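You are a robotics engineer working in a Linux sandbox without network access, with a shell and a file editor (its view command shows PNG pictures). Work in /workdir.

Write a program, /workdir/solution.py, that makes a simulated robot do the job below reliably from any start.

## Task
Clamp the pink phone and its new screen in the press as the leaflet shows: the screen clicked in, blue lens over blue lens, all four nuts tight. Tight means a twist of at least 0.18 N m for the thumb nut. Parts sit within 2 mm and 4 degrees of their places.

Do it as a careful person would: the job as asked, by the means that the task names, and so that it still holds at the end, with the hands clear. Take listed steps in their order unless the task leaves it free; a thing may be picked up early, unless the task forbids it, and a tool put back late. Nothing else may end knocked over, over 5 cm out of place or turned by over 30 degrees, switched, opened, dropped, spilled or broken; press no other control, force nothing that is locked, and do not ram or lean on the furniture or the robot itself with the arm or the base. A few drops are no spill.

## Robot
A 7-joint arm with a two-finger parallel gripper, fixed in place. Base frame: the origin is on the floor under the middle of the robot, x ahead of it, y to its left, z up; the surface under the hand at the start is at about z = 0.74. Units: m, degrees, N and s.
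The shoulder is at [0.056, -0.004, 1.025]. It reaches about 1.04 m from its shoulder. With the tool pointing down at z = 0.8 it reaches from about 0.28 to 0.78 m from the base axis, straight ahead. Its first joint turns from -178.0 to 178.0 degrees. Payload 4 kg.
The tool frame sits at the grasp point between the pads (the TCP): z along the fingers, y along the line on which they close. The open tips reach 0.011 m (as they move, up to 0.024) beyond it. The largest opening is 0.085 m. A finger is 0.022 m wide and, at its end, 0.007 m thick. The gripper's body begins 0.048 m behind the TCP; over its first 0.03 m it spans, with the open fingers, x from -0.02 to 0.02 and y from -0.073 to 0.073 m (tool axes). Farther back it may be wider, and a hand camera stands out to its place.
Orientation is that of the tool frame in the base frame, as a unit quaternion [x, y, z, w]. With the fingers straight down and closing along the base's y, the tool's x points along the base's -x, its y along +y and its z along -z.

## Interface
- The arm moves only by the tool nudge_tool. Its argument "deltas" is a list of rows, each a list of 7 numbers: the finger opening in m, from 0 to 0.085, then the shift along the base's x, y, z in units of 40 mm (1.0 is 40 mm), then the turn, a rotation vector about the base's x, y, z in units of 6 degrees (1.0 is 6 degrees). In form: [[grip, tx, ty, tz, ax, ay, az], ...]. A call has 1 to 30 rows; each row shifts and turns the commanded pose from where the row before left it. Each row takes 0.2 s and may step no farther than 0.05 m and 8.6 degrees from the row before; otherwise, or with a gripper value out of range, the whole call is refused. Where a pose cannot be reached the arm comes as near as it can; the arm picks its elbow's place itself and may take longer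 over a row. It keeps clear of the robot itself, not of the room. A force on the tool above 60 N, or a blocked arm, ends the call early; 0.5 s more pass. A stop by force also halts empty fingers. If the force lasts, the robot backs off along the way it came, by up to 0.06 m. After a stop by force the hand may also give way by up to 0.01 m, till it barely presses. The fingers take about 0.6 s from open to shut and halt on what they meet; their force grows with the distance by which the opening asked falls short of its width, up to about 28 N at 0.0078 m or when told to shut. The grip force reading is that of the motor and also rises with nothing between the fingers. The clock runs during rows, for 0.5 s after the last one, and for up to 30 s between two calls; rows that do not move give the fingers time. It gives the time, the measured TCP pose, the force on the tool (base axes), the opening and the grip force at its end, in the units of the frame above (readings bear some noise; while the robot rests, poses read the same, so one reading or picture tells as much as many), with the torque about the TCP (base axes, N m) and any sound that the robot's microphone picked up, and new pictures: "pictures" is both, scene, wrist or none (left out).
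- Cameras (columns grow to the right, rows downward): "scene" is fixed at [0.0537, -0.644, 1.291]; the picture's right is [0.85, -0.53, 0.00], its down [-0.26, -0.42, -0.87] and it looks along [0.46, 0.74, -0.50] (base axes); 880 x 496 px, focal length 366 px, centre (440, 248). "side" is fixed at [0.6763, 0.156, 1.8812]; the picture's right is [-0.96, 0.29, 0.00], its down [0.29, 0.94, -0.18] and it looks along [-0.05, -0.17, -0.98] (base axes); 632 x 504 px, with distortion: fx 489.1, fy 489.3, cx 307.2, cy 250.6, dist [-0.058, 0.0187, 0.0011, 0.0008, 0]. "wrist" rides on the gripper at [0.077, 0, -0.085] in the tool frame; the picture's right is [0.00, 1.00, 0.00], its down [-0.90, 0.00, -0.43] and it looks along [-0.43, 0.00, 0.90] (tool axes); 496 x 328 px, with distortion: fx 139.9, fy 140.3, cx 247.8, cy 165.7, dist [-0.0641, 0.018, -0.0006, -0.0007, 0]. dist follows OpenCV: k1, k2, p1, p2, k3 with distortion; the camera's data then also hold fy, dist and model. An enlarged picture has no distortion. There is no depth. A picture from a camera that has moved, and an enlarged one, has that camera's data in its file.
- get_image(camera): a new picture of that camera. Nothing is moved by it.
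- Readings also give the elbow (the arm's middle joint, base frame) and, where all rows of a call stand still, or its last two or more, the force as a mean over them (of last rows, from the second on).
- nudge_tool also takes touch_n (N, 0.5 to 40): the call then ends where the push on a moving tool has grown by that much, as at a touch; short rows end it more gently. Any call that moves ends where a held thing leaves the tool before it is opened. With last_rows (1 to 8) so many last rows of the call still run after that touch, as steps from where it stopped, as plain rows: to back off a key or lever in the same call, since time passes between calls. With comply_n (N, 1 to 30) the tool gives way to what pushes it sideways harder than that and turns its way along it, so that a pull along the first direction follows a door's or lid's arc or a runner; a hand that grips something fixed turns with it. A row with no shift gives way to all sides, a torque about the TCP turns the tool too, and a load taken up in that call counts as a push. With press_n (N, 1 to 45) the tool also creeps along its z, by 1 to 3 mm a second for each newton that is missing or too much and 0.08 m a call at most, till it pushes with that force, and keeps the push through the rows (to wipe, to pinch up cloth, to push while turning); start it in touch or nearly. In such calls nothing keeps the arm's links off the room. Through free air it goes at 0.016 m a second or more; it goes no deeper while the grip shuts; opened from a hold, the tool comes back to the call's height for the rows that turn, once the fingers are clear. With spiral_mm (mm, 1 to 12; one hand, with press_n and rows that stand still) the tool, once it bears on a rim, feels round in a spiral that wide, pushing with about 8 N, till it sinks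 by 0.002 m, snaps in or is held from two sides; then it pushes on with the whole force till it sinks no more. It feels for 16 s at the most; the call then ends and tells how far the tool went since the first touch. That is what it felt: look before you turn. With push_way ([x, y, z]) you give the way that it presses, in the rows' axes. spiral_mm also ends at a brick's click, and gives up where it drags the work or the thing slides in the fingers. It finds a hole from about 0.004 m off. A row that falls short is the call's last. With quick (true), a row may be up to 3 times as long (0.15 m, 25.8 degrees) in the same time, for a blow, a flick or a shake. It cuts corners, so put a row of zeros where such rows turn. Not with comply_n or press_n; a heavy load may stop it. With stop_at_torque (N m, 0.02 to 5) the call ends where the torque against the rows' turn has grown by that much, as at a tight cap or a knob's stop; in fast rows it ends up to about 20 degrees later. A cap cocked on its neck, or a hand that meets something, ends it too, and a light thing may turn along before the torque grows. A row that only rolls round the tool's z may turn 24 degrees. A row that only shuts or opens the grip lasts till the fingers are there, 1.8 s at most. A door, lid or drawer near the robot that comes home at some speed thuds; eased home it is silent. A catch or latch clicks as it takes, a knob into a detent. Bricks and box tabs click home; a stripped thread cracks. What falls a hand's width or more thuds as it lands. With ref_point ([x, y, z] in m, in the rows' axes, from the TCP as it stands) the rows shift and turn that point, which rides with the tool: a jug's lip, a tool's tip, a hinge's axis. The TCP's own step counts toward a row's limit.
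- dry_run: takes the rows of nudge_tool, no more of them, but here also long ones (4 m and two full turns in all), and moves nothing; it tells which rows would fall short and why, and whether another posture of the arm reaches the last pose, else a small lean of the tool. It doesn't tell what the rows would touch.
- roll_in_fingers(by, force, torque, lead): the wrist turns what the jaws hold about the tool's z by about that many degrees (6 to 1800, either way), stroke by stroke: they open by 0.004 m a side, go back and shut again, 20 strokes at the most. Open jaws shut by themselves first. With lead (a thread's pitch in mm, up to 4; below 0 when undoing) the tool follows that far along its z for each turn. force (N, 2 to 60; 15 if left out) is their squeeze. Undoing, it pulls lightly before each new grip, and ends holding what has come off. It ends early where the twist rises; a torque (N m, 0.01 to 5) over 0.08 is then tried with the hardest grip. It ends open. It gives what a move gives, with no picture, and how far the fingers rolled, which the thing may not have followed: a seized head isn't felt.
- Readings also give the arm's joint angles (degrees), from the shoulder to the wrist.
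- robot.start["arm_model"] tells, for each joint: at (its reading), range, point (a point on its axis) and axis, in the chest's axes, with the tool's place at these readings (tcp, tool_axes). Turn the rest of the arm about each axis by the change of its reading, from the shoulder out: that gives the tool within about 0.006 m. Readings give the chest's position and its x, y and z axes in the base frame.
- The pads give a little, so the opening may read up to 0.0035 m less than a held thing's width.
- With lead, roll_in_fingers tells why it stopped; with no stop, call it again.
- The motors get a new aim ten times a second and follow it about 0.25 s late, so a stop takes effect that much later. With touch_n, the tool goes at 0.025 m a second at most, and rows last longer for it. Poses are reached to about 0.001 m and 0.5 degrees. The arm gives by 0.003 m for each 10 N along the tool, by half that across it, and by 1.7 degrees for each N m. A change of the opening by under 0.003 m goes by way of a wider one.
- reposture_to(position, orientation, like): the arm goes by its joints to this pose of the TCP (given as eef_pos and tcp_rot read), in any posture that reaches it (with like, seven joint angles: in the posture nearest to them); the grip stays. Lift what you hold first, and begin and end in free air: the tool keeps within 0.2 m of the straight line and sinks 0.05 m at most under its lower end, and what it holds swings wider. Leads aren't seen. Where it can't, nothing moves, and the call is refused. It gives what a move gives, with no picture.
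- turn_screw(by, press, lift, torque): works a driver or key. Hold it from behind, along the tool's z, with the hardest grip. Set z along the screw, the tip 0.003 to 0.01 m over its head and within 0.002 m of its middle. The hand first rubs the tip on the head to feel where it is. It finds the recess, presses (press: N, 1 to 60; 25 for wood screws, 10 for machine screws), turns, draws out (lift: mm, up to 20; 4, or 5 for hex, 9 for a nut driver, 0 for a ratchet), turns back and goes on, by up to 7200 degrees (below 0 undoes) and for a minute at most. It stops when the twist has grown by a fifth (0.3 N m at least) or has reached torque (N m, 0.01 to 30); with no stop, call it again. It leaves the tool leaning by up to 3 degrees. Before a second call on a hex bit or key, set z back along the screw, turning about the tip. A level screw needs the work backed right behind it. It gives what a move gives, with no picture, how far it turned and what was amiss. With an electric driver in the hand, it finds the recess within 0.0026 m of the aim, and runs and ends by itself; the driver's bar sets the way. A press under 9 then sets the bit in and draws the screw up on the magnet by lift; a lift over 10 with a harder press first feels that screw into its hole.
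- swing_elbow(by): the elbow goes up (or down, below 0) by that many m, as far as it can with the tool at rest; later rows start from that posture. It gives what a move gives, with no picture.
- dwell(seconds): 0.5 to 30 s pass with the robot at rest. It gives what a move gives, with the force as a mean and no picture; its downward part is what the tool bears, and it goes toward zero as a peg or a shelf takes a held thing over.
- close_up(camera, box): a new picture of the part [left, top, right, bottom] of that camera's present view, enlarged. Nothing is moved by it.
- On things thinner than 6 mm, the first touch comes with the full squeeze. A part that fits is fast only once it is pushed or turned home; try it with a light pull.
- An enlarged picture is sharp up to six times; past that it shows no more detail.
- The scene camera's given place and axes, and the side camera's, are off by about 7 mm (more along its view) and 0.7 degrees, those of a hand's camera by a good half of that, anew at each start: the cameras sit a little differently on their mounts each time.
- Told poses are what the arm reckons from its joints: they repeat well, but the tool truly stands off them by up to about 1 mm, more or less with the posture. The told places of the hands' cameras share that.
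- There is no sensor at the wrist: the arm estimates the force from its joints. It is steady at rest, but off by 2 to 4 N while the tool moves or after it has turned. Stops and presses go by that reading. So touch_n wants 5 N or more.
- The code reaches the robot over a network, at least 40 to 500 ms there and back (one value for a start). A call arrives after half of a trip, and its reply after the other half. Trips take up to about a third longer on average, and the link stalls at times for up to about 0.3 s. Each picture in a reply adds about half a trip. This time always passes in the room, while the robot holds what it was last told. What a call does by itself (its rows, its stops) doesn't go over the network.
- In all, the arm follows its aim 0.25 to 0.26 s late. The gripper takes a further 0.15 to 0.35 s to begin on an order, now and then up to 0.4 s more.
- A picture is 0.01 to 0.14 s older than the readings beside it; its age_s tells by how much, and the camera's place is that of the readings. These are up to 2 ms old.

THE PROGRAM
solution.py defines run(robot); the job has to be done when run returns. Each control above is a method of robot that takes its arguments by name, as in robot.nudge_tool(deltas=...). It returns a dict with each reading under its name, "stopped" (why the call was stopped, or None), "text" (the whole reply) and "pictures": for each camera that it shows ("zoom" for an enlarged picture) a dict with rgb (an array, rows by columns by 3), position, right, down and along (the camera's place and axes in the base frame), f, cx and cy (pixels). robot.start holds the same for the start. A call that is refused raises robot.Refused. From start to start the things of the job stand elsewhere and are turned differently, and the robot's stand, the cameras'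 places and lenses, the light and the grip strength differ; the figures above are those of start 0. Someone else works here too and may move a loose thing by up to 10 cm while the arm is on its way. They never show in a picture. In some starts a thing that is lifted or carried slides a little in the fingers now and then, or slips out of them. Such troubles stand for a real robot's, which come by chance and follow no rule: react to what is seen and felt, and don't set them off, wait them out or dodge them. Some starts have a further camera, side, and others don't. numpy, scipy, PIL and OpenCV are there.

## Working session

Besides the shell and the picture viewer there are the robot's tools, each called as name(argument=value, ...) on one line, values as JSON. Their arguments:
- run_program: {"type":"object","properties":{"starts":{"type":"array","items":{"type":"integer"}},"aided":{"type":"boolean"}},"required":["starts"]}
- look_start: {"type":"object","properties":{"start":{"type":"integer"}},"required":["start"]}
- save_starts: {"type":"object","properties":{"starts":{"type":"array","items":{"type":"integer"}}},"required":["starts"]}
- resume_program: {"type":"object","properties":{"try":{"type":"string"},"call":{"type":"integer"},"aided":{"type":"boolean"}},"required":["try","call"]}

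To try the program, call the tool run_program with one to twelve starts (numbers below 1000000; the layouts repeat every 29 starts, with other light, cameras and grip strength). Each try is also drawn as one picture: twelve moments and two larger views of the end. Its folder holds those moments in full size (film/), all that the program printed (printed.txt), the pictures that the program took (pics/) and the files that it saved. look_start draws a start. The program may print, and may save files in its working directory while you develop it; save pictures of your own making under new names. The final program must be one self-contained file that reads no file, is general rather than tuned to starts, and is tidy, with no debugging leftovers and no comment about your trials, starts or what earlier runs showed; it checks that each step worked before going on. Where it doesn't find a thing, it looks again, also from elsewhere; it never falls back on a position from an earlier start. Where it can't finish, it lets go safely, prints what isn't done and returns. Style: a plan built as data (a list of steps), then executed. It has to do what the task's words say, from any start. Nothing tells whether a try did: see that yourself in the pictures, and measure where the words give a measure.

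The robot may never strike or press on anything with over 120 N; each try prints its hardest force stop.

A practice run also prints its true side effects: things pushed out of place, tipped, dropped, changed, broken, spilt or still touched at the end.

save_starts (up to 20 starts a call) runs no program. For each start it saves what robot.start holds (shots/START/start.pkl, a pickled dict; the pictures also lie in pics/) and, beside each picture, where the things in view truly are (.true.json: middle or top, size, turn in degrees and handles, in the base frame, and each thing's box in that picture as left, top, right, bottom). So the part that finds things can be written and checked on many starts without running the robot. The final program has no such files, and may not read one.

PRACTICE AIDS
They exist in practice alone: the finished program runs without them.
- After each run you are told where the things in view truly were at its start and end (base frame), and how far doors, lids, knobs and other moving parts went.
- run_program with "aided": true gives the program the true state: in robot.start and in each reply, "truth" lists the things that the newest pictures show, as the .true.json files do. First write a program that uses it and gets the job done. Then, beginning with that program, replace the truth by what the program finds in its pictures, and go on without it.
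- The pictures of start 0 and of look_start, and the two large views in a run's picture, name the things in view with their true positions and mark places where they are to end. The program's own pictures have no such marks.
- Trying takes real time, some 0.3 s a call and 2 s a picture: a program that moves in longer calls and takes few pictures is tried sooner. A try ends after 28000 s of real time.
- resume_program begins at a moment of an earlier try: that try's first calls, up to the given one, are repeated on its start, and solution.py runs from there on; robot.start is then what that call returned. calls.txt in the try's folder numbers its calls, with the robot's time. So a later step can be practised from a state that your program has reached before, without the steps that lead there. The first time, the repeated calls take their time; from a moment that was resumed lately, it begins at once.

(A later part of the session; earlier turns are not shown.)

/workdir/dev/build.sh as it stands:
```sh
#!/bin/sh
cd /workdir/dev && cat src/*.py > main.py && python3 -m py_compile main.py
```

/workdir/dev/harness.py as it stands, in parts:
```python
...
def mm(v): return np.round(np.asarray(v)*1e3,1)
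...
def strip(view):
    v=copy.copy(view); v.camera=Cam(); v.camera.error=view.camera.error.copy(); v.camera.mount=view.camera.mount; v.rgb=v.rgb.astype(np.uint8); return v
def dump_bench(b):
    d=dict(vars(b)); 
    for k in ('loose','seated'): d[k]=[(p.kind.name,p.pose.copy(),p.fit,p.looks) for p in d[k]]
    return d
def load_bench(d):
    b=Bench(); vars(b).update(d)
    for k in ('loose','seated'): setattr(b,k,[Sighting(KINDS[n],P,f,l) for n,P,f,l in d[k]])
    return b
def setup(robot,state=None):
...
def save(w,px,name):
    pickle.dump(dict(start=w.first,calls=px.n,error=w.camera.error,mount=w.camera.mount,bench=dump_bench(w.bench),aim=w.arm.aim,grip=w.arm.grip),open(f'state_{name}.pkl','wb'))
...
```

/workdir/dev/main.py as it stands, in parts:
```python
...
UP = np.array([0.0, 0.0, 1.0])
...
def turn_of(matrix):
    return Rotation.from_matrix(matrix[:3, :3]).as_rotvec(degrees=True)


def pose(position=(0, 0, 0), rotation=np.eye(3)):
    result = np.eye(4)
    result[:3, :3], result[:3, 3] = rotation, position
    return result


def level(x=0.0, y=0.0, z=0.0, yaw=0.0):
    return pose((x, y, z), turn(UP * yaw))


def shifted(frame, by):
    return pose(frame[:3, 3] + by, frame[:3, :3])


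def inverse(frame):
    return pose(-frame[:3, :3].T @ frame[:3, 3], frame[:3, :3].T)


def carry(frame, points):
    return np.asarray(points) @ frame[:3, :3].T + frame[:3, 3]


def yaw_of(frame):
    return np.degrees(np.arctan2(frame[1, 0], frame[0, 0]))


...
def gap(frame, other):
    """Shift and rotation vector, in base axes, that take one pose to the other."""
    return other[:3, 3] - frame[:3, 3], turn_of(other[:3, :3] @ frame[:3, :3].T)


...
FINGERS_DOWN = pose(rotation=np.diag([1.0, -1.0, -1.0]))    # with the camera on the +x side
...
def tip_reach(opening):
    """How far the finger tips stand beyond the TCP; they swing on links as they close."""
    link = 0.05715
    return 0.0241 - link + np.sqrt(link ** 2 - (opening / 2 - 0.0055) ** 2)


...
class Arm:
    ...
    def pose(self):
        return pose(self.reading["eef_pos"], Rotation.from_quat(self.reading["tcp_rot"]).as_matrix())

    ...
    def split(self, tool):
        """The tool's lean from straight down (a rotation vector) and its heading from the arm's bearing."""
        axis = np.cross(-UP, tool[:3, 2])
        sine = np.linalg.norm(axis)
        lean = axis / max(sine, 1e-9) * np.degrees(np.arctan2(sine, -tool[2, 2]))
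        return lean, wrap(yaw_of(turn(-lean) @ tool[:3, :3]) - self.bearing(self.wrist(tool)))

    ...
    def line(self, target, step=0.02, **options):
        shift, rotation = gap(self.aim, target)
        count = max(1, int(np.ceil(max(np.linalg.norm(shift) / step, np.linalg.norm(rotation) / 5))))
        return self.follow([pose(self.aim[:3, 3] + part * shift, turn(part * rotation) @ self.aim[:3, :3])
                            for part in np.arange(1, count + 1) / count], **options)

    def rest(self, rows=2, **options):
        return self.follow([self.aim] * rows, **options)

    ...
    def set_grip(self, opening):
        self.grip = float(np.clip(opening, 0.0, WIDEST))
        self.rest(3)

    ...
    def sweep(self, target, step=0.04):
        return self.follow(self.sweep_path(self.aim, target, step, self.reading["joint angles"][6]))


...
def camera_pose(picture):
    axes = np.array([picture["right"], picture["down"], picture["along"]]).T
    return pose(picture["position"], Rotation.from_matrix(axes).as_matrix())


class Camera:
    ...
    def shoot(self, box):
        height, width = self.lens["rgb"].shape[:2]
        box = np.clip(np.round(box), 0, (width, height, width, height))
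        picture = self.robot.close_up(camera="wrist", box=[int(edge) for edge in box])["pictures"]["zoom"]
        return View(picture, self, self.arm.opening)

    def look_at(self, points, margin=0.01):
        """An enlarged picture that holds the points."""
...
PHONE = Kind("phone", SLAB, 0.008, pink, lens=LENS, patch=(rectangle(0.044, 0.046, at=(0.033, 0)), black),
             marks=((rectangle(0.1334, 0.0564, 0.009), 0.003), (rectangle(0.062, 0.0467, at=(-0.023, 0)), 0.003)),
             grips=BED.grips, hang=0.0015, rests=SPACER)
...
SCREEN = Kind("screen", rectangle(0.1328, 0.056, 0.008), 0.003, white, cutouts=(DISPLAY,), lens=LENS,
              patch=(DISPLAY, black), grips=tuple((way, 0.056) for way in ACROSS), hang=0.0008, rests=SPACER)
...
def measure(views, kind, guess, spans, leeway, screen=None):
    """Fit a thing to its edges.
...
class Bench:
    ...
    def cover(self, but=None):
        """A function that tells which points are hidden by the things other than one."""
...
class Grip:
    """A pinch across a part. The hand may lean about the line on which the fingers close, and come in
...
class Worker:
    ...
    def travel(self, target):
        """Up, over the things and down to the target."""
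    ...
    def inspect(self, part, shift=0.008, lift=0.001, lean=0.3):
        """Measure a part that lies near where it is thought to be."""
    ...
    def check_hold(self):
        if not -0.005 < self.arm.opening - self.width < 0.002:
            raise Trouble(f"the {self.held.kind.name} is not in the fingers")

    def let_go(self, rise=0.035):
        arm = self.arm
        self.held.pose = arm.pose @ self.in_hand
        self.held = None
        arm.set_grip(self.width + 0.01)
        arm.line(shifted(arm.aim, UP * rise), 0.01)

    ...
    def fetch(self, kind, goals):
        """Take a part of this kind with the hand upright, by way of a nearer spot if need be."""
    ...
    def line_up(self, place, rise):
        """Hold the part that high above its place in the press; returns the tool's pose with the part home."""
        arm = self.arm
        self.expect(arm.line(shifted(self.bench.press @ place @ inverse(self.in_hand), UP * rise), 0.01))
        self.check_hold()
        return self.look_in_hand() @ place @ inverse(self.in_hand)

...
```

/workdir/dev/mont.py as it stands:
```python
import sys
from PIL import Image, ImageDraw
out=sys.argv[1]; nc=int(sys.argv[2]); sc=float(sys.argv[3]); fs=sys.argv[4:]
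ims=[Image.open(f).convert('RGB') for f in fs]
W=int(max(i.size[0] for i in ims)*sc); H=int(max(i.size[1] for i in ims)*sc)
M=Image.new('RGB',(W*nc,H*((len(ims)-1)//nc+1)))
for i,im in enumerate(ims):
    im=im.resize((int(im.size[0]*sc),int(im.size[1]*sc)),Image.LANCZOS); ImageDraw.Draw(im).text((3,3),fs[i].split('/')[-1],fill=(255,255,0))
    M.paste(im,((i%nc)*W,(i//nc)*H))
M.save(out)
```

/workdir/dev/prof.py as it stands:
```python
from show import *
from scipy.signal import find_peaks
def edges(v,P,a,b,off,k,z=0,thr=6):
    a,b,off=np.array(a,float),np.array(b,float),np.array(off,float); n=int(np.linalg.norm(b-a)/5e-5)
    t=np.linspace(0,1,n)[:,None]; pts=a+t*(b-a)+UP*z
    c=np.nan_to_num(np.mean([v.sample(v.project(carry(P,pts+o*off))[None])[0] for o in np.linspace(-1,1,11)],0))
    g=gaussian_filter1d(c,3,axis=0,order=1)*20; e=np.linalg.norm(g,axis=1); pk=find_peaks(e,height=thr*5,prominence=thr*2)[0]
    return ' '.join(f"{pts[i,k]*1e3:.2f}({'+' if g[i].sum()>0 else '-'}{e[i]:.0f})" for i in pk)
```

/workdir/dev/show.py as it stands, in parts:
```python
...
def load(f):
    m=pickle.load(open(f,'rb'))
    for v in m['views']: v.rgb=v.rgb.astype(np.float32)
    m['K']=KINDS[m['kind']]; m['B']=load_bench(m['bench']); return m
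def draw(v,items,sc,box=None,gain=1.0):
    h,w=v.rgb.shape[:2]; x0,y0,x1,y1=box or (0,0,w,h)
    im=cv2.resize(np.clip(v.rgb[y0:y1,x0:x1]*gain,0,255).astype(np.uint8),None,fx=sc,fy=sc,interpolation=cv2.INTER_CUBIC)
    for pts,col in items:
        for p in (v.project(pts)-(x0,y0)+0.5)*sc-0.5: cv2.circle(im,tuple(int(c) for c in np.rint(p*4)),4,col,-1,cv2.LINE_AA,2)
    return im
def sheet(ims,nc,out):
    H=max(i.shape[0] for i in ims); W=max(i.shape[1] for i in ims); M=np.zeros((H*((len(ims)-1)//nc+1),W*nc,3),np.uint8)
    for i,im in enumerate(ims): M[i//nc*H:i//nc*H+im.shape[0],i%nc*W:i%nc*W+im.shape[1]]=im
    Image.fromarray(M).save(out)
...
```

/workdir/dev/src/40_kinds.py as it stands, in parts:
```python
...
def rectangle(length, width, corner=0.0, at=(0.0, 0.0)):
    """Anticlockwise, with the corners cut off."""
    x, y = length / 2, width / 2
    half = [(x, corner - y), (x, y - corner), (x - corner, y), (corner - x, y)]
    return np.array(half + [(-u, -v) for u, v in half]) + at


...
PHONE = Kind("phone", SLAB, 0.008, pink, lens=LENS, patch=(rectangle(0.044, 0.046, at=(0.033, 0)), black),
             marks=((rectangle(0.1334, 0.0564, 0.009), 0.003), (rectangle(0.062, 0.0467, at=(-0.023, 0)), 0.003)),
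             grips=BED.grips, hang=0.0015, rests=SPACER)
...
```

```bash
cd /workdir/dev; cat > /tmp/t.py <<'EOF'
import sys,glob; sys.path.insert(0,'/workdir/dev')
from prof import *
# height found from size alone, for several exponents
for f in sorted(glob.glob('/workdir/runs/008_start0/m0*.pkl'))[1:]:
    m=load(f); K=m['K']; v=m['views'][0]; B=m['B']; raw=v.rgb.copy()
    me=min([p for p in B.loose if p.kind is K],key=lambda p:np.linalg.norm(p.pose-m['guess']),default=None)
    out=[]
    for g in (1.0,1.5,2.2):
        v.rgb=(255*(raw/255)**g*(255/150)**(g-1)).astype(np.float32)
        s=measure([v],K,m['pose'],(0.0005,0.0005,0.0005,0,0,0.1),(0.005,0.005,0.005,0.02,0.02,1),B.cover(me))
        out.append(f"{np.round(s.pose[:3,3]*1e3,2)}")
    print(f[-8:-4],K.name,*out)
EOF
python3 /tmp/t.py
```

```text
m001 end stop [650.49 392.19 763.02] [650.49 392.15 762.95] [650.49 392.1  762.85]
m002 end stop [ 639.02 -108.16  850.24] [ 638.99 -108.15  850.25] [ 638.94 -108.13  850.24]
m003 press [639.81 -29.19 754.13] [639.82 -29.12 754.05] [639.82 -29.06 753.95]
m004 end stop [ 639.54 -108.5   796.17] [ 639.52 -108.5   796.19] [ 639.5  -108.51  796.24]
m005 press [640.1  -29.34 754.07] [640.12 -29.29 754.01] [640.13 -29.23 753.95]
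m006 end stop [ 640.33 -107.83  777.73] [ 640.34 -107.84  777.76] [ 640.34 -107.86  777.79]
m007 end stop [ 829.38 -378.17  762.58] [ 829.35 -378.2   762.4 ] [ 829.34 -378.2   762.31]
m008 end stop [ 519.94 -444.95  763.14] [ 519.92 -445.    763.  ] [ 519.91 -445.08  762.84]
m009 end stop [638.4   49.86 850.47] [638.54  49.87 850.63] [638.69  49.87 850.75]
m010 press [639.16 -29.81 753.74] [639.27 -29.87 753.78] [639.36 -29.94 753.81]
m011 end stop [639.76  49.51 794.85] [639.88  49.51 795.  ] [640.    49.5  795.11]
m012 press [638.33 -29.76 753.5 ] [638.24 -29.81 753.5 ] [638.14 -29.85 753.48]
m013 end stop [639.91  48.91 778.26] [639.88  48.91 778.22] [639.81  48.9  778.11]
m014 silicone bed [477.86 145.66 756.61] [477.83 145.64 756.57] [477.79 145.53 756.45]
m015 silicone bed [639.87 -27.67 832.78] [639.86 -27.74 832.77] [639.79 -27.79 832.75]
m016 press [639.87 -29.22 754.12] [639.88 -29.22 753.95] [639.88 -29.21 753.76]
m017 silicone bed [640.49 -28.78 788.18] [640.45 -28.63 788.07] [640.33 -28.47 787.93]
m018 press [639.77 -29.32 754.35] [639.78 -29.32 754.26] [639.79 -29.32 754.15]
m019 silicone bed [640.89 -29.79 759.71] [640.86 -29.82 759.66] [640.81 -29.81 759.58]
m020 phone [562.52 170.9  759.85] [562.54 170.87 759.83] [562.55 170.85 759.78]
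m021 phone [638.61 -29.4  833.92] [638.62 -29.43 833.88] [638.63 -29.45 833.81]
m022 press [639.79 -29.41 754.14] [639.8  -29.42 753.96] [639.81 -29.43 753.76]
m023 phone [639.31 -29.87 791.67] [639.33 -29.91 791.63] [639.33 -29.94 791.58]
m024 press [639.86 -29.64 754.16] [639.88 -29.65 754.06] [639.89 -29.66 753.95]
m025 phone [640.46 -30.7  768.62] [640.46 -30.69 768.62] [640.45 -30.68 768.6 ]
```

```bash
cd /workdir; cat > solution.py <<'EOF'
import sys
sys.path.insert(0,'/workdir/dev')
from harness import *
def run(robot):
    w,px=setup(robot,'/workdir/runs/008_start0/state_5.pkl'); arm,b=w.arm,w.bench
    phone=b.seated[-1]; V=[]
    for x,y,h,hd in ((0,0,0.09,0),(-0.06,0,0.085,0),(-0.08,0.03,0.09,20),(0,-0.06,0.09,90),(0.04,-0.03,0.09,90),(0.0,0,0.09,180),(0.07,0,0.085,180)):
        arm.sweep(b.press@level(x,y,h,hd)@FINGERS_DOWN); arm.rest(1)
        V.append(strip(w.camera.look_at(carry(phone.pose,PHONE.points),0.012)))
    pickle.dump((V,dump_bench(b)),open('phone_views.pkl','wb'))
    goal=w.fetch(SCREEN,[phone.pose])
    place=inverse(b.press)@level(*phone.pose[:2,3],b.press[2,3]+0.0143,yaw_of(phone.pose))
    w.travel(shifted(b.press@place@inverse(w.in_hand),UP*0.06))
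    w.line_up(place,0.06); home=w.line_up(place,0.016)
    print('in hand',mm(w.in_hand[:3,3]),'tip',tip_reach(0.056),'calls',px.n)
    pickle.dump((w.in_hand,home,place),open('hand.pkl','wb')); save(w,px,'screen_held')
    arm.line(shifted(home,UP*0.005),0.003); print(mm(gap(home,arm.pose)[0]),gap(home,arm.pose)[1].round(2))
    arm.line(shifted(home,-UP*0.002),0.0005,touch_n=6); print(mm(gap(home,arm.pose)[0]),gap(home,arm.pose)[1].round(2),arm.reading['text'])
    w.camera.shoot((160,80,330,200))
    part=w.held; w.let_go()
    w.camera.shoot((190,90,300,160)); w.inspect(part,0.003,0.003,2.0); print('screen vs phone',mm((inverse(phone.pose)@part.pose)[:3,3]),turn_of(inverse(phone.pose)@part.pose).round(2))
    b.loose.remove(part); b.seated.append(part); save(w,px,'screen_laid'); print('calls',px.n)
    arm.set_grip(0.0)
    top=b.press@place@pose(UP*tip_reach(0))@FINGERS_DOWN
    arm.line(shifted(top,UP*0.008)); arm.line(shifted(top,-UP*0.003),0.001,touch_n=6); print('touch',mm(gap(top,arm.pose)[0]),arm.reading['text'][-300:])
    for n in (10,20,30):
        arm.rest(8,press_n=n); print(n,mm(gap(top,arm.pose)[0]),arm.reading.get('mean force'),[l for l in arm.reading['text'].split('\n') if 'sound' in l or 'click' in l])
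    arm.aim=arm.pose; arm.line(shifted(top,UP*0.035)); arm.set_grip(0.07)
    w.camera.shoot((190,90,300,160)); w.inspect(part,0.003,0.003,2.0); print('screen vs phone',mm((inverse(phone.pose)@part.pose)[:3,3]),turn_of(inverse(phone.pose)@part.pose).round(2))
    save(w,px,'screen_pressed'); print('calls',px.n)
EOF
```

```text
(no output)
```

resume_program(try="008_start0", call=179)

```text
start 0: the program crashed; ended at 299 s after 34 calls; force stops 0; side effects: press screen is still touched; picture: runs/009_start0/film.png
truly, at the start (base frame, m): end stop middle [0.837, -0.378, 0.752], turned -176.0 degrees; end stop middle [0.651, 0.385, 0.752], turned 97.0 degrees; silicone bed middle [0.478, 0.146, 0.754], turned -74.0 degrees; pink phone body middle [0.563, 0.17, 0.755], turned -74.0 degrees; pressing pad middle [0.539, -0.301, 0.754], turned -88.0 degrees; pressure plate middle [0.627, -0.297, 0.755], turned -88.0 degrees; cross bar middle [0.693, -0.295, 0.756], turned -88.0 degrees; cross bar middle [0.741, -0.293, 0.756], turned -88.0 degrees; white phone screen middle [0.647, 0.195, 0.752], turned -74.0 degrees; thumb nut middle [0.748, 0.015, 0.747], turned 57.0 degrees; thumb nut middle [0.451, -0.18, 0.747], turned -130.0 degrees; thumb nut middle [0.76, 0.088, 0.747], turned 87.0 degrees; thumb nut middle [0.732, -0.159, 0.747], turned -105.0 degrees; phone parts board middle [0.563, 0.17, 0.745], turned -74.0 degrees
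truly, at the end (base frame, m): end stop middle [0.64, 0.041, 0.766], turned 90.0 degrees; end stop middle [0.64, -0.102, 0.766], turned -90.0 degrees; silicone bed middle [0.641, -0.03, 0.757], turned 90.0 degrees; pink phone body middle [0.641, -0.031, 0.764], turned -90.0 degrees; pressing pad middle [0.539, -0.301, 0.754], turned -88.0 degrees; pressure plate middle [0.627, -0.297, 0.755], turned -88.0 degrees; cross bar middle [0.693, -0.295, 0.756], turned -88.0 degrees; cross bar middle [0.741, -0.293, 0.756], turned -88.0 degrees; white phone screen middle [0.651, 0.196, 0.753], turned -74.0 degrees; thumb nut middle [0.748, 0.015, 0.747], turned 57.0 degrees; thumb nut middle [0.451, -0.18, 0.747], turned -130.0 degrees; thumb nut middle [0.76, 0.088, 0.747], turned 87.0 degrees; thumb nut middle [0.732, -0.159, 0.747], turned -105.0 degrees; phone parts board middle [0.563, 0.17, 0.745], turned -74.0 degrees; screen press leaflet middle [0.889, -0.03, 0.873], turned -90.0 degrees
Traceback (most recent call last):
  File "solution.py", line 11, in run
    goal=w.fetch(SCREEN,[phone.pose])
  File "/workdir/dev/main.py", line 1066, in fetch
    self.pick(part, grip)
    ~~~~~~~~~^^^^^^^^^^^^
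  File "/workdir/dev/main.py", line 996, in pick
    self.check_hold()
    ~~~~~~~~~~~~~~~^^
  File "/workdir/dev/main.py", line 1002, in check_hold
    raise Trouble(f"the {self.held.kind.name} is not in the fingers")
main.Trouble: the screen is not in the fingers
```

```bash
cd /workdir; tail -18 runs/009_start0/trace.txt | cut -c1-200; ls runs/009_start0 runs/009_start0/film; cd dev; python3 show.py /tmp/a.png 2 1 ../runs/009_start0/m000.pkl; python3 mont.py /tmp/m.png 2 1 /tmp/a.png ../runs/009_start0/film/$(ls ../runs/009_start0/film | tail -1)
```

```text
197 close_up {'camera': 'wrist', 'box': [152, 92, 342, 218]}
198 nudge_tool {'deltas': 4} t=282.2 p=[0.6394, -0.0993, 0.8393] F=[-0.2, 2.4, 0.3] w=0.0697 j=[-19, 50, -19, 71, 16, 61, 89]  
199 nudge_tool {'deltas': 1} t=283.0 p=[0.6395, -0.0993, 0.8394] F=[0.5, 1.9, 1.0] w=0.0697 j=[-19, 50, -19, 71, 16, 61, 89]  {'mean force': [0.38, 2.01, 0.69]}
200 close_up {'camera': 'wrist', 'box': [114, 0, 381, 177]}
201 nudge_tool {'deltas': 1} t=284.1 p=[0.6394, -0.0993, 0.8393] F=[1.5, 1.6, 1.2] w=0.0697 j=[-19, 50, -19, 71, 16, 61, 89]  {'mean force': [1.19, 1.75, 0.91]}
202 nudge_tool {'deltas': 23} t=289.3 p=[0.6482, 0.1969, 0.8201] F=[0.3, -0.5, 0.9] w=0.0697 j=[29, 55, 22, 64, -20, 65, -80]  
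203 nudge_tool {'deltas': 2} t=290.4 p=[0.6483, 0.1964, 0.7992] F=[0.5, -0.8, 0.5] w=0.0697 j=[28, 56, 22, 65, -20, 62, -80]  
204 close_up {'camera': 'wrist', 'box': [136, 88, 361, 237]}
   measure#0 inspect screen fit=1.00 looks=1.00 d=[ 0.9 -0.4  0.5] r=[-0.05 -0.12 -0.05]
205 nudge_tool {'deltas': 1} t=291.5 p=[0.6485, 0.1951, 0.7824] F=[1.7, -0.2, 1.2] w=0.0697 j=[28, 58, 22, 65, -21, 61, -79]  
206 nudge_tool {'deltas': 3, 'touch_n': 10} t=292.8 p=[0.6485, 0.1953, 0.7717] F=[-2.4, 0.7, -0.4] w=0.0697 j=[28, 58, 21, 66, -21, 59, -79]  
207 nudge_tool {'deltas': 1} t=293.6 p=[0.6463, 0.195, 0.7713] F=[0.9, 1.2, 0.9] w=0.0697 j=[28, 58, 22, 66, -21, 59, -80]  
208 nudge_tool {'deltas': 1} t=294.4 p=[0.6475, 0.1941, 0.7714] F=[-1.2, 1.6, 0.0] w=0.0697 j=[28, 58, 21, 66, -21, 59, -79]  
209 nudge_tool {'deltas': 1} t=295.3 p=[0.6475, 0.195, 0.7713] F=[-0.9, 0.6, -0.2] w=0.0697 j=[28, 59, 21, 66, -21, 60, -79]  
210 nudge_tool {'deltas': 1} t=296.1 p=[0.6473, 0.195, 0.7715] F=[0.0, 1.1, -0.5] w=0.0697 j=[28, 58, 21, 66, -21, 60, -79]  
211 nudge_tool {'deltas': 1} t=297.0 p=[0.6467, 0.1942, 0.7715] F=[1.2, -1.1, 1.1] w=0.0697 j=[28, 58, 22, 66, -21, 59, -79]  
212 nudge_tool {'deltas': 1} t=297.8 p=[0.6472, 0.1952, 0.7717] F=[-1.9, 2.4, -0.8] w=0.0697 j=[28, 58, 22, 66, -21, 59, -79]  
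213 nudge_tool {'deltas': 3} t=299.4 p=[0.6477, 0.1946, 0.7744] F=[-1.9, 1.0, 4.1] w=0.0481 j=[28, 58, 22, 66, -21, 60, -80]  {'mean force': [-1.43, 0.12, 2.71]}
runs/009_start0:
calls.txt
film
film.png
m000.pkl
phone_views.pkl
pics
printed.txt
solution.py
trace.txt

runs/009_start0/film:
00_0s.png
01_18s.png
02_39s.png
03_84s.png
04_101s.png
05_123s.png
06_138s.png
07_164s.png
08_194s.png
09_228s.png
10_269s.png
11_299s.png
```

View /tmp/m.png

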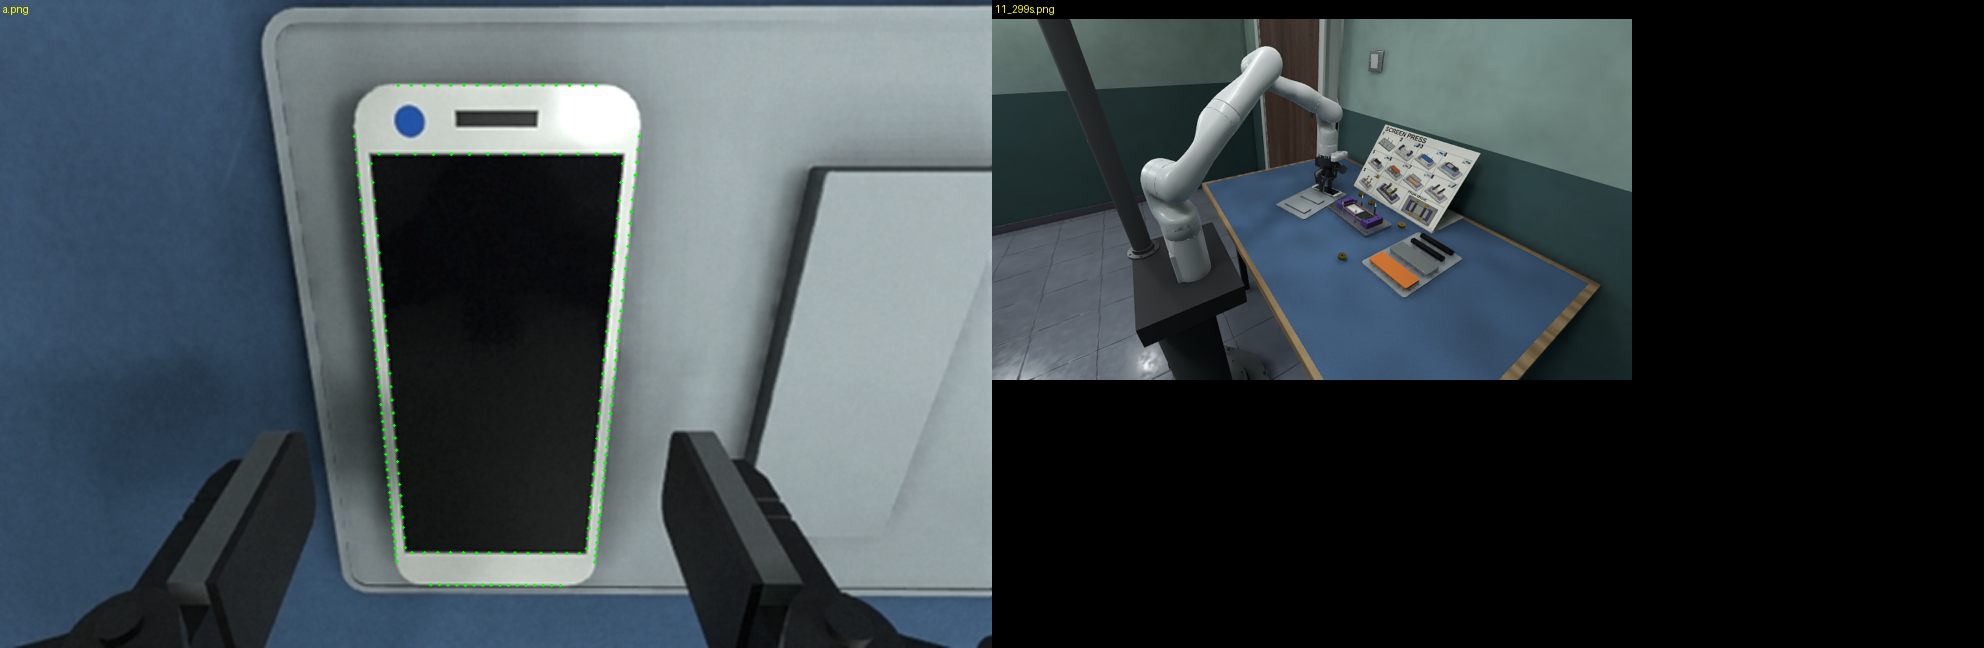

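```bash
cd /workdir/dev; cat > /tmp/t.py <<'EOF'
import sys,glob; sys.path.insert(0,'/workdir/dev')
from prof import *
V,bd=pickle.load(open('/workdir/runs/009_start0/phone_views.pkl','rb')); B=load_bench(bd); ph=B.seated[-1]
for v in V: v.rgb=v.rgb.astype(np.float32)
s=measure(V,PHONE,ph.pose,(0.001,0.001,0.001,0,0,0.3),(0.005,0.005,0.005,0.02,0.02,1),B.cover(ph)); P=s.pose
print(mm(P[:3,3]),turn_of(P).round(2),s.fit)
for v in V:
    t=measure([v],PHONE,P,(0.001,0.001,0.001,0,0,0.3),(0.005,0.005,0.005,0.02,0.02,1),B.cover(ph))
    pr=measure([v],PRESS,B.press,(0.001,0.001,0.001,0,0,0.3),(0.005,0.005,0.005,0.02,0.02,1),B.cover())
    print('eye',mm(carry(inverse(P),v.eye)),mm((inverse(P)@t.pose)[:3,3]),round(t.fit,2),'press',mm((inverse(B.press)@pr.pose)[:3,3]),round(pr.fit,2))
sheet([draw(v,[(carry(P,PHONE.points[PHONE.role!='foot']),(0,255,0))],1.3) for v in V[:6]],3,'/tmp/m.png')
EOF
python3 /tmp/t.py
```

```text
[640.3 -30.8 768.8] [  0.17   0.29 -89.97] 0.7884766693652646
eye [ 70.7  -2.2 151.1] [-0.1  0.   0. ] 0.9 press [ 0.  -0.1  0.2] 0.0
eye [  9.7  -2.1 146.2] [-0.2  0.2 -0. ] 0.95 press [0.  0.2 0. ] 0.0
eye [-14.   52.9 151. ] [-0.1  1.2  0.6] 0.65 press [-0.   0.   0.4] 0.0
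eye [ -1.5  11.7 151. ] [ 0.5  0.  -0.8] 0.56 press [0. 0. 0.] 0.0
eye [ 39.   42.3 151.3] [-0.6 -0.2 -0.8] 0.61 press [-0.2  0.2  0.1] 0.6
eye [-74.7   0.5 150. ] [ 0.7 -0.1 -0.5] 0.57 press [ 0.  -0.2 -0.1] 0.0
eye [ -5.1   0.  145.8] [ 0.5  0.1 -0.6] 0.56 press [ 0.  -0.   0.1] 0.0
```

View /tmp/m.png

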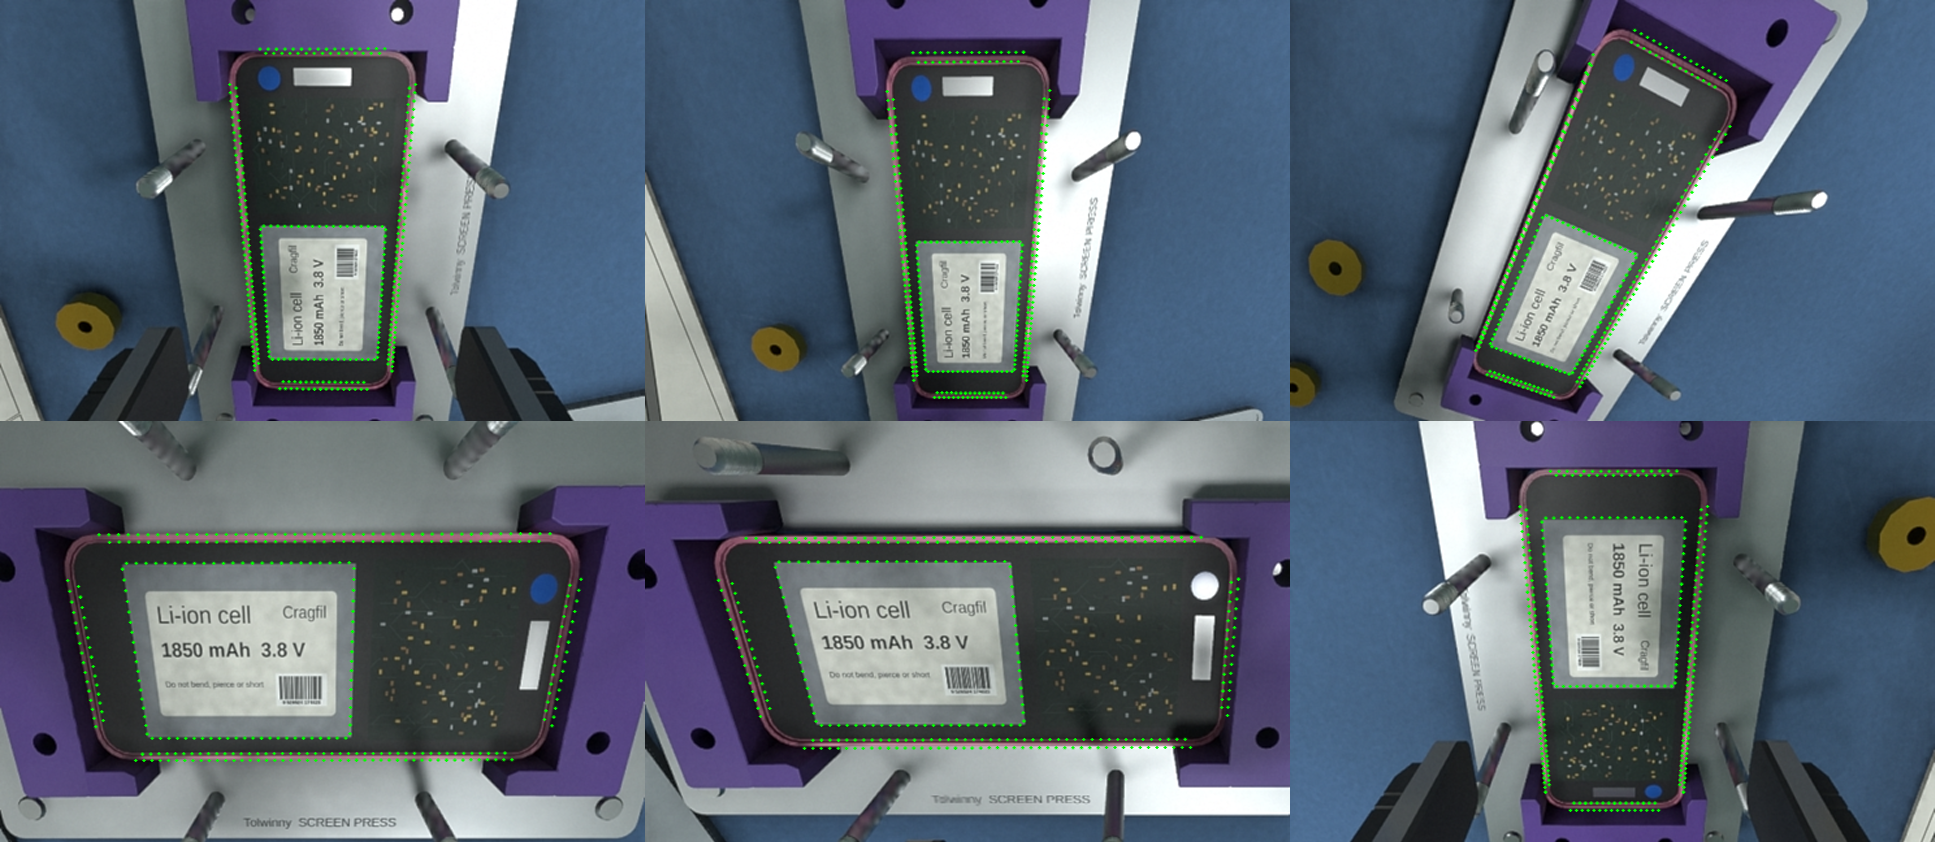

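```bash
cd /workdir/dev; cat > /tmp/t.py <<'EOF'
import sys,glob; sys.path.insert(0,'/workdir/dev')
from prof import *
V,bd=pickle.load(open('/workdir/runs/009_start0/phone_views.pkl','rb')); B=load_bench(bd); ph=B.seated[-1]
for v in V: v.rgb=v.rgb.astype(np.float32)
P=level(0.6403,-0.0305,B.press[2,3]+0.014,-90)
for v in V:
    print('eye',mm(carry(inverse(P),v.eye)))
    print('   x',edges(v,P,(-0.072,-0.0195,0),(-0.045,-0.0195,0),(0,0.001,0),0,thr=3),'|',edges(v,P,(0.0,-0.0195,0),(0.013,-0.0195,0),(0,0.001,0),0),'|',edges(v,P,(0.064,-0.0165,0),(0.072,-0.0165,0),(0,0.001,0),0,thr=3))
    print('   y',edges(v,P,(-0.015,-0.033,0),(-0.015,-0.02,0),(0.003,0,0),1,thr=3),'|',edges(v,P,(-0.015,0.02,0),(-0.015,0.033,0),(0.003,0,0),1,thr=3))
v=V[3]; im=cv2.resize(np.clip(v.rgb[70:280,30:150]*1.8,0,255).astype(np.uint8),None,fx=5,fy=5,interpolation=cv2.INTER_CUBIC)
v=V[3]; im2=cv2.resize(np.clip(v.rgb[70:280,370:490]*1.8,0,255).astype(np.uint8),None,fx=5,fy=5,interpolation=cv2.INTER_CUBIC)
sheet([im,im2],2,'/tmp/m.png')
EOF
python3 /tmp/t.py
```

```text
eye [ 71.8  -1.9 151.6]
   x -68.54(+115) -67.68(-97) -66.23(+46) -65.48(-85) -52.53(+130) | 9.29(-183) | 66.28(+153) 67.44(-85) 68.15(+82)
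   y -29.69(+50) -27.78(-159) -22.91(+158) | 22.96(-117) 27.73(+138) 29.64(-91)
eye [ 10.7  -2.  147. ]
   x -68.54(+65) -67.63(-18) -66.08(-70) -53.13(+118) | 8.43(-143) | 65.32(+146) 65.87(-143) 66.43(+61) 67.59(-175) 71.75(+106)
   y -29.29(-114) -27.53(-128) -22.71(+142) | 23.11(-119) 27.73(+120) 29.84(-87)
eye [-13.   53.1 151.9]
   x -68.64(+114) -67.28(-59) -66.03(-52) -53.08(+102) | 8.48(-160) | 65.27(+166) 65.87(-164) 66.48(+114) 67.70(-184)
   y -28.58(-152) -27.63(+23) -26.88(-76) -22.46(+123) | 23.36(-126) 28.18(+190) 29.74(-209) 31.54(+198)
eye [ -0.4  11.9 151.8]
   x -68.54(+137) -67.38(-94) -66.73(+90) -66.13(-110) -52.98(+130) | 8.53(-171) | 65.37(+121) 66.03(-105) 66.68(+45) 67.80(-109)
   y -31.44(-16) -29.44(+76) -28.48(-169) -27.33(-108) -22.61(+162) | 22.96(-207) 27.88(+217) 29.59(-117) 30.49(+50)
eye [ 40.1  42.5 151.8]
   x -68.64(+182) -67.33(-142) -66.48(+115) -65.78(-125) -52.68(+168) | 9.08(-158) | 65.11(-17) 65.92(+80) 66.68(-89) 67.90(-18) 70.13(+93)
   y -29.39(-66) -28.38(-215) -27.63(+82) -27.13(-111) -22.36(+162) -21.61(-21) | 23.36(-191) 28.28(+235) 29.74(-276) 30.94(+54) 31.95(+104)
eye [-73.6   0.7 151.2]
   x -68.74(-112) -68.19(+151) -67.23(+18) -66.73(-159) -53.38(+130) | 8.23(-163) | 64.61(+74) 65.52(-79) 66.28(+80) 67.75(-115)
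   y -29.69(-64) -28.63(-118) -27.88(-140) -23.01(+177) | 22.71(-132) 27.53(+150) 29.39(-111)
eye [ -4.    0.2 146.7]
   x -69.89(-16) -68.64(+231) -67.43(-178) -66.83(+159) -66.23(-151) -52.98(+169) | 8.63(-138) | 64.96(+35) 67.85(-50) 69.52(+18)
   y -29.39(-130) -28.43(-125) -27.63(-135) -22.86(+138) | 22.96(-143) 27.63(+148) 29.59(-53)
```

View /tmp/m.png

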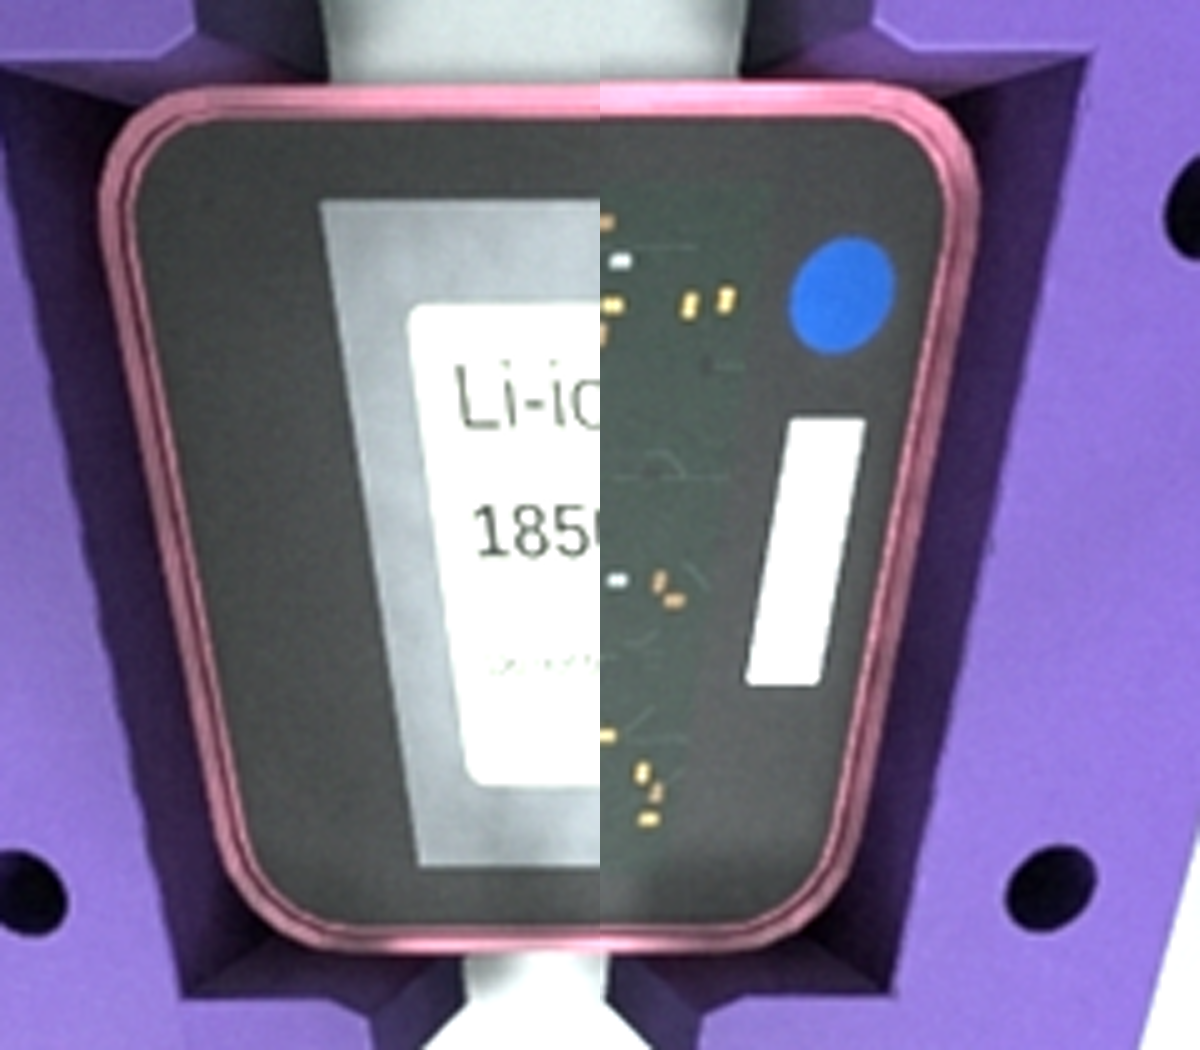

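```bash
cd /workdir/dev; python3 - <<'EOF'
s=open('src/40_kinds.py').read()
s=s.replace("marks=((rectangle(0.1334, 0.0564, 0.009), 0.003), (rectangle(0.062, 0.0467, at=(-0.023, 0)), 0.003))","marks=((rectangle(0.1324, 0.0557, 0.009), 0.001), (rectangle(0.062, 0.046, at=(-0.022, 0)), 0.001))")
open('src/40_kinds.py','w').write(s)
EOF
./build.sh; cd ..; cat > solution.py <<'EOF'
import sys
sys.path.insert(0,'/workdir/dev')
from harness import *
def run(robot):
    w,px=setup(robot,'/workdir/runs/008_start0/state_5.pkl'); arm,b=w.arm,w.bench
    phone=b.seated[-1]; w.inspect(phone,0.002,0.0003,0.1); print('phone',mm(phone.pose[:3,3]))
    part=[p for p in b.loose if p.kind is SCREEN][0]
    grip=Grip(SCREEN,0.0,0.056); arm.grip=0.07
    w.travel(shifted(grip.tool(part.pose,b.table),UP*0.03)); w.inspect(part); print('seen z',mm(part.pose[2,3]))
    arm.set_grip(0.03); top=part.pose@pose(UP*tip_reach(0.03))@FINGERS_DOWN
    arm.line(shifted(top,UP*0.006)); arm.line(shifted(top,-UP*0.003),0.001,touch_n=5); print('touch',mm(gap(top,arm.pose)[0]),gap(top,arm.pose)[1].round(2),arm.opening)
    z=arm.pose[2,3]-tip_reach(0.03); arm.line(shifted(top,UP*0.005)); arm.set_grip(0.066)
    part.pose=level(*part.pose[:2,3],z,yaw_of(part.pose)); SCREEN.hang=0.0005
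    tool=grip.tool(part.pose,b.table); arm.line(tool,0.003); print('at',mm(gap(tool,arm.pose)[0]),gap(tool,arm.pose)[1].round(2))
    w.in_hand=inverse(arm.pose)@part.pose
    for g in (0.058,0.053,0.047):
        arm.set_grip(g); print(g,arm.opening,arm.reading['gripper_force'],mm(gap(tool,arm.pose)[0]))
    w.held,w.width=part,0.056; w.check_hold(); arm.line(shifted(arm.aim,UP*0.03),0.01)
    place=inverse(b.press)@level(*phone.pose[:2,3],b.press[2,3]+0.016,yaw_of(phone.pose))
    w.travel(shifted(b.press@place@inverse(w.in_hand),UP*0.06))
    w.line_up(place,0.06); home=w.line_up(place,0.016)
    print('in hand',mm(w.in_hand[:3,3]),'tip',tip_reach(0.056),'calls',px.n)
    pickle.dump((w.in_hand,home,place),open('hand.pkl','wb')); save(w,px,'screen_held')
    arm.line(shifted(home,UP*0.005),0.003); print(mm(gap(home,arm.pose)[0]),gap(home,arm.pose)[1].round(2))
    arm.line(shifted(home,-UP*0.003),0.0005,touch_n=6); print(mm(gap(home,arm.pose)[0]),gap(home,arm.pose)[1].round(2),arm.reading['stopped'])
    w.camera.shoot((160,80,330,200))
    w.let_go()
    w.camera.shoot((190,90,300,160)); w.inspect(part,0.003,0.003,2.0); print('screen vs phone',mm((inverse(phone.pose)@part.pose)[:3,3]),turn_of(inverse(phone.pose)@part.pose).round(2))
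    b.loose.remove(part); b.seated.append(part); save(w,px,'screen_laid'); print('calls',px.n)
    arm.set_grip(0.0)
    top=b.press@place@pose(UP*tip_reach(0))@FINGERS_DOWN
    arm.line(shifted(top,UP*0.008)); arm.line(shifted(top,-UP*0.003),0.001,touch_n=6); print('touch',mm(gap(top,arm.pose)[0]))
    for n in (10,20,30):
        arm.rest(8,press_n=n); print(n,mm(gap(top,arm.pose)[0]),arm.reading.get('mean force'),[l for l in arm.reading['text'].split('\n') if 'sound' in l or 'click' in l])
    arm.aim=arm.pose; arm.line(shifted(top,UP*0.035)); arm.set_grip(0.07)
    w.camera.shoot((190,90,300,160)); w.inspect(part,0.003,0.003,2.0); print('screen vs phone',mm((inverse(phone.pose)@part.pose)[:3,3]),turn_of(inverse(phone.pose)@part.pose).round(2))
    save(w,px,'screen_pressed'); print('calls',px.n)
EOF
```

```text
(no output)
```

resume_program(try="008_start0", call=179)

```text
start 0: the program crashed; ended at 287 s after 14 calls; force stops 0; side effects: press screen is still touched; picture: runs/010_start0/film.png
truly, at the start (base frame, m): end stop middle [0.837, -0.378, 0.752], turned -176.0 degrees; end stop middle [0.651, 0.385, 0.752], turned 97.0 degrees; silicone bed middle [0.478, 0.146, 0.754], turned -74.0 degrees; pink phone body middle [0.563, 0.17, 0.755], turned -74.0 degrees; pressing pad middle [0.539, -0.301, 0.754], turned -88.0 degrees; pressure plate middle [0.627, -0.297, 0.755], turned -88.0 degrees; cross bar middle [0.693, -0.295, 0.756], turned -88.0 degrees; cross bar middle [0.741, -0.293, 0.756], turned -88.0 degrees; white phone screen middle [0.647, 0.195, 0.752], turned -74.0 degrees; thumb nut middle [0.748, 0.015, 0.747], turned 57.0 degrees; thumb nut middle [0.451, -0.18, 0.747], turned -130.0 degrees; thumb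 nut middle [0.76, 0.088, 0.747], turned 87.0 degrees; thumb nut middle [0.732, -0.159, 0.747], turned -105.0 degrees; phone parts board middle [0.563, 0.17, 0.745], turned -74.0 degrees
truly, at the end (base frame, m): end stop middle [0.64, 0.041, 0.766], turned 90.0 degrees; end stop middle [0.64, -0.102, 0.766], turned -90.0 degrees; silicone bed middle [0.641, -0.03, 0.757], turned 90.0 degrees; pink phone body middle [0.641, -0.031, 0.764], turned -90.0 degrees; pressing pad middle [0.539, -0.301, 0.754], turned -88.0 degrees; pressure plate middle [0.627, -0.297, 0.755], turned -88.0 degrees; cross bar middle [0.693, -0.295, 0.756], turned -88.0 degrees; cross bar middle [0.741, -0.293, 0.756], turned -88.0 degrees; white phone screen middle [0.654, 0.197, 0.753], turned -74.0 degrees; thumb nut middle [0.748, 0.015, 0.747], turned 57.0 degrees; thumb nut middle [0.451, -0.18, 0.747], turned -130.0 degrees; thumb nut middle [0.76, 0.088, 0.747], turned 87.0 degrees; thumb nut middle [0.732, -0.159, 0.747], turned -105.0 degrees; phone parts board middle [0.563, 0.17, 0.745], turned -74.0 degrees; screen press leaflet middle [0.889, -0.03, 0.873], turned -90.0 degrees
phone [640.7 -30.5 768.4]
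seen z 754.2
touch [-0.7  0.7 -0.7] [0.02 0.08 0.29] 0.0305
at [ 0.2 -0.6  0.4] [-0.09  0.07 -0.19]
0.058 0.0583 0.0 [ 0.3 -0.6  0.7]
0.053 0.0543 1.5 [ 0.7 -0.5  2.3]
0.047 0.0451 2.7 [ 1.6 -0.2  3.7]
Traceback (most recent call last):
  File "solution.py", line 18, in run
    w.held,w.width=part,0.056; w.check_hold(); arm.line(shifted(arm.aim,UP*0.03),0.01)
                               ~~~~~~~~~~~~^^
  File "/workdir/dev/main.py", line 1002, in check_hold
    raise Trouble(f"the {self.held.kind.name} is not in the fingers")
main.Trouble: the screen is not in the fingers
```

```bash
cd /workdir; tail -6 runs/010_start0/trace.txt | cut -c1-200; cat > solution.py <<'EOF'
import sys
sys.path.insert(0,'/workdir/dev')
from harness import *
def run(robot):
    w,px=setup(robot,'/workdir/runs/008_start0/state_5.pkl'); arm,b=w.arm,w.bench
    arm.aim=arm.pose
    sc=w.first['pictures']['scene']; p=carry(inverse(camera_pose(sc)),[0.647,0.195,0.755]); u,v=p[:2]/p[2]*sc['f']+(sc['cx'],sc['cy'])
    for g in (0.066,0.058,0.055,0.051):
        arm.set_grip(g); print(g,arm.opening,arm.reading['gripper_force'],arm.reading['eef_pos'],arm.reading['contact_force'],arm.reading['torque'])
        w.camera.shoot((195,160,305,230)); px.close_up(camera='scene',box=[int(u-35),int(v-22),int(u+35),int(v+18)])
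EOF
```

```text
188 nudge_tool {'deltas': 1} t=274.1 p=[0.6479, 0.1945, 0.783] F=[0.3, 2.1, 2.0] w=0.0305 j=[29, 58, 23, 66, -22, 61, -79]  
189 nudge_tool {'deltas': 3} t=276.0 p=[0.648, 0.1945, 0.7831] F=[-0.6, 2.5, 0.5] w=0.0664 j=[29, 58, 23, 66, -22, 61, -79]  {'mean force': [-0.34, 2.24, 1.21]}
190 nudge_tool {'deltas': 4} t=277.4 p=[0.6474, 0.1941, 0.7709] F=[1.1, 1.2, 3.3] w=0.0664 j=[28, 59, 22, 66, -22, 60, -79]  
191 nudge_tool {'deltas': 3} t=279.2 p=[0.6475, 0.1941, 0.7712] F=[0.3, 1.1, 3.2] w=0.0583 j=[28, 58, 22, 66, -22, 60, -79]  {'mean force': [0.3, 1.53, 2.69]}
192 nudge_tool {'deltas': 3} t=285.2 p=[0.6479, 0.1942, 0.7728] F=[0.4, 1.6, 4.6] w=0.0543 j=[28, 58, 22, 66, -22, 59, -79]  {'mean force': [-0.21, 0.68, 4.66]}
193 nudge_tool {'deltas': 3} t=286.9 p=[0.6488, 0.1945, 0.7742] F=[-3.4, -1.1, 6.9] w=0.0451 j=[28, 58, 22, 66, -22, 59, -79]  {'mean force': [-2.3, -0.36, 6.29]}
```

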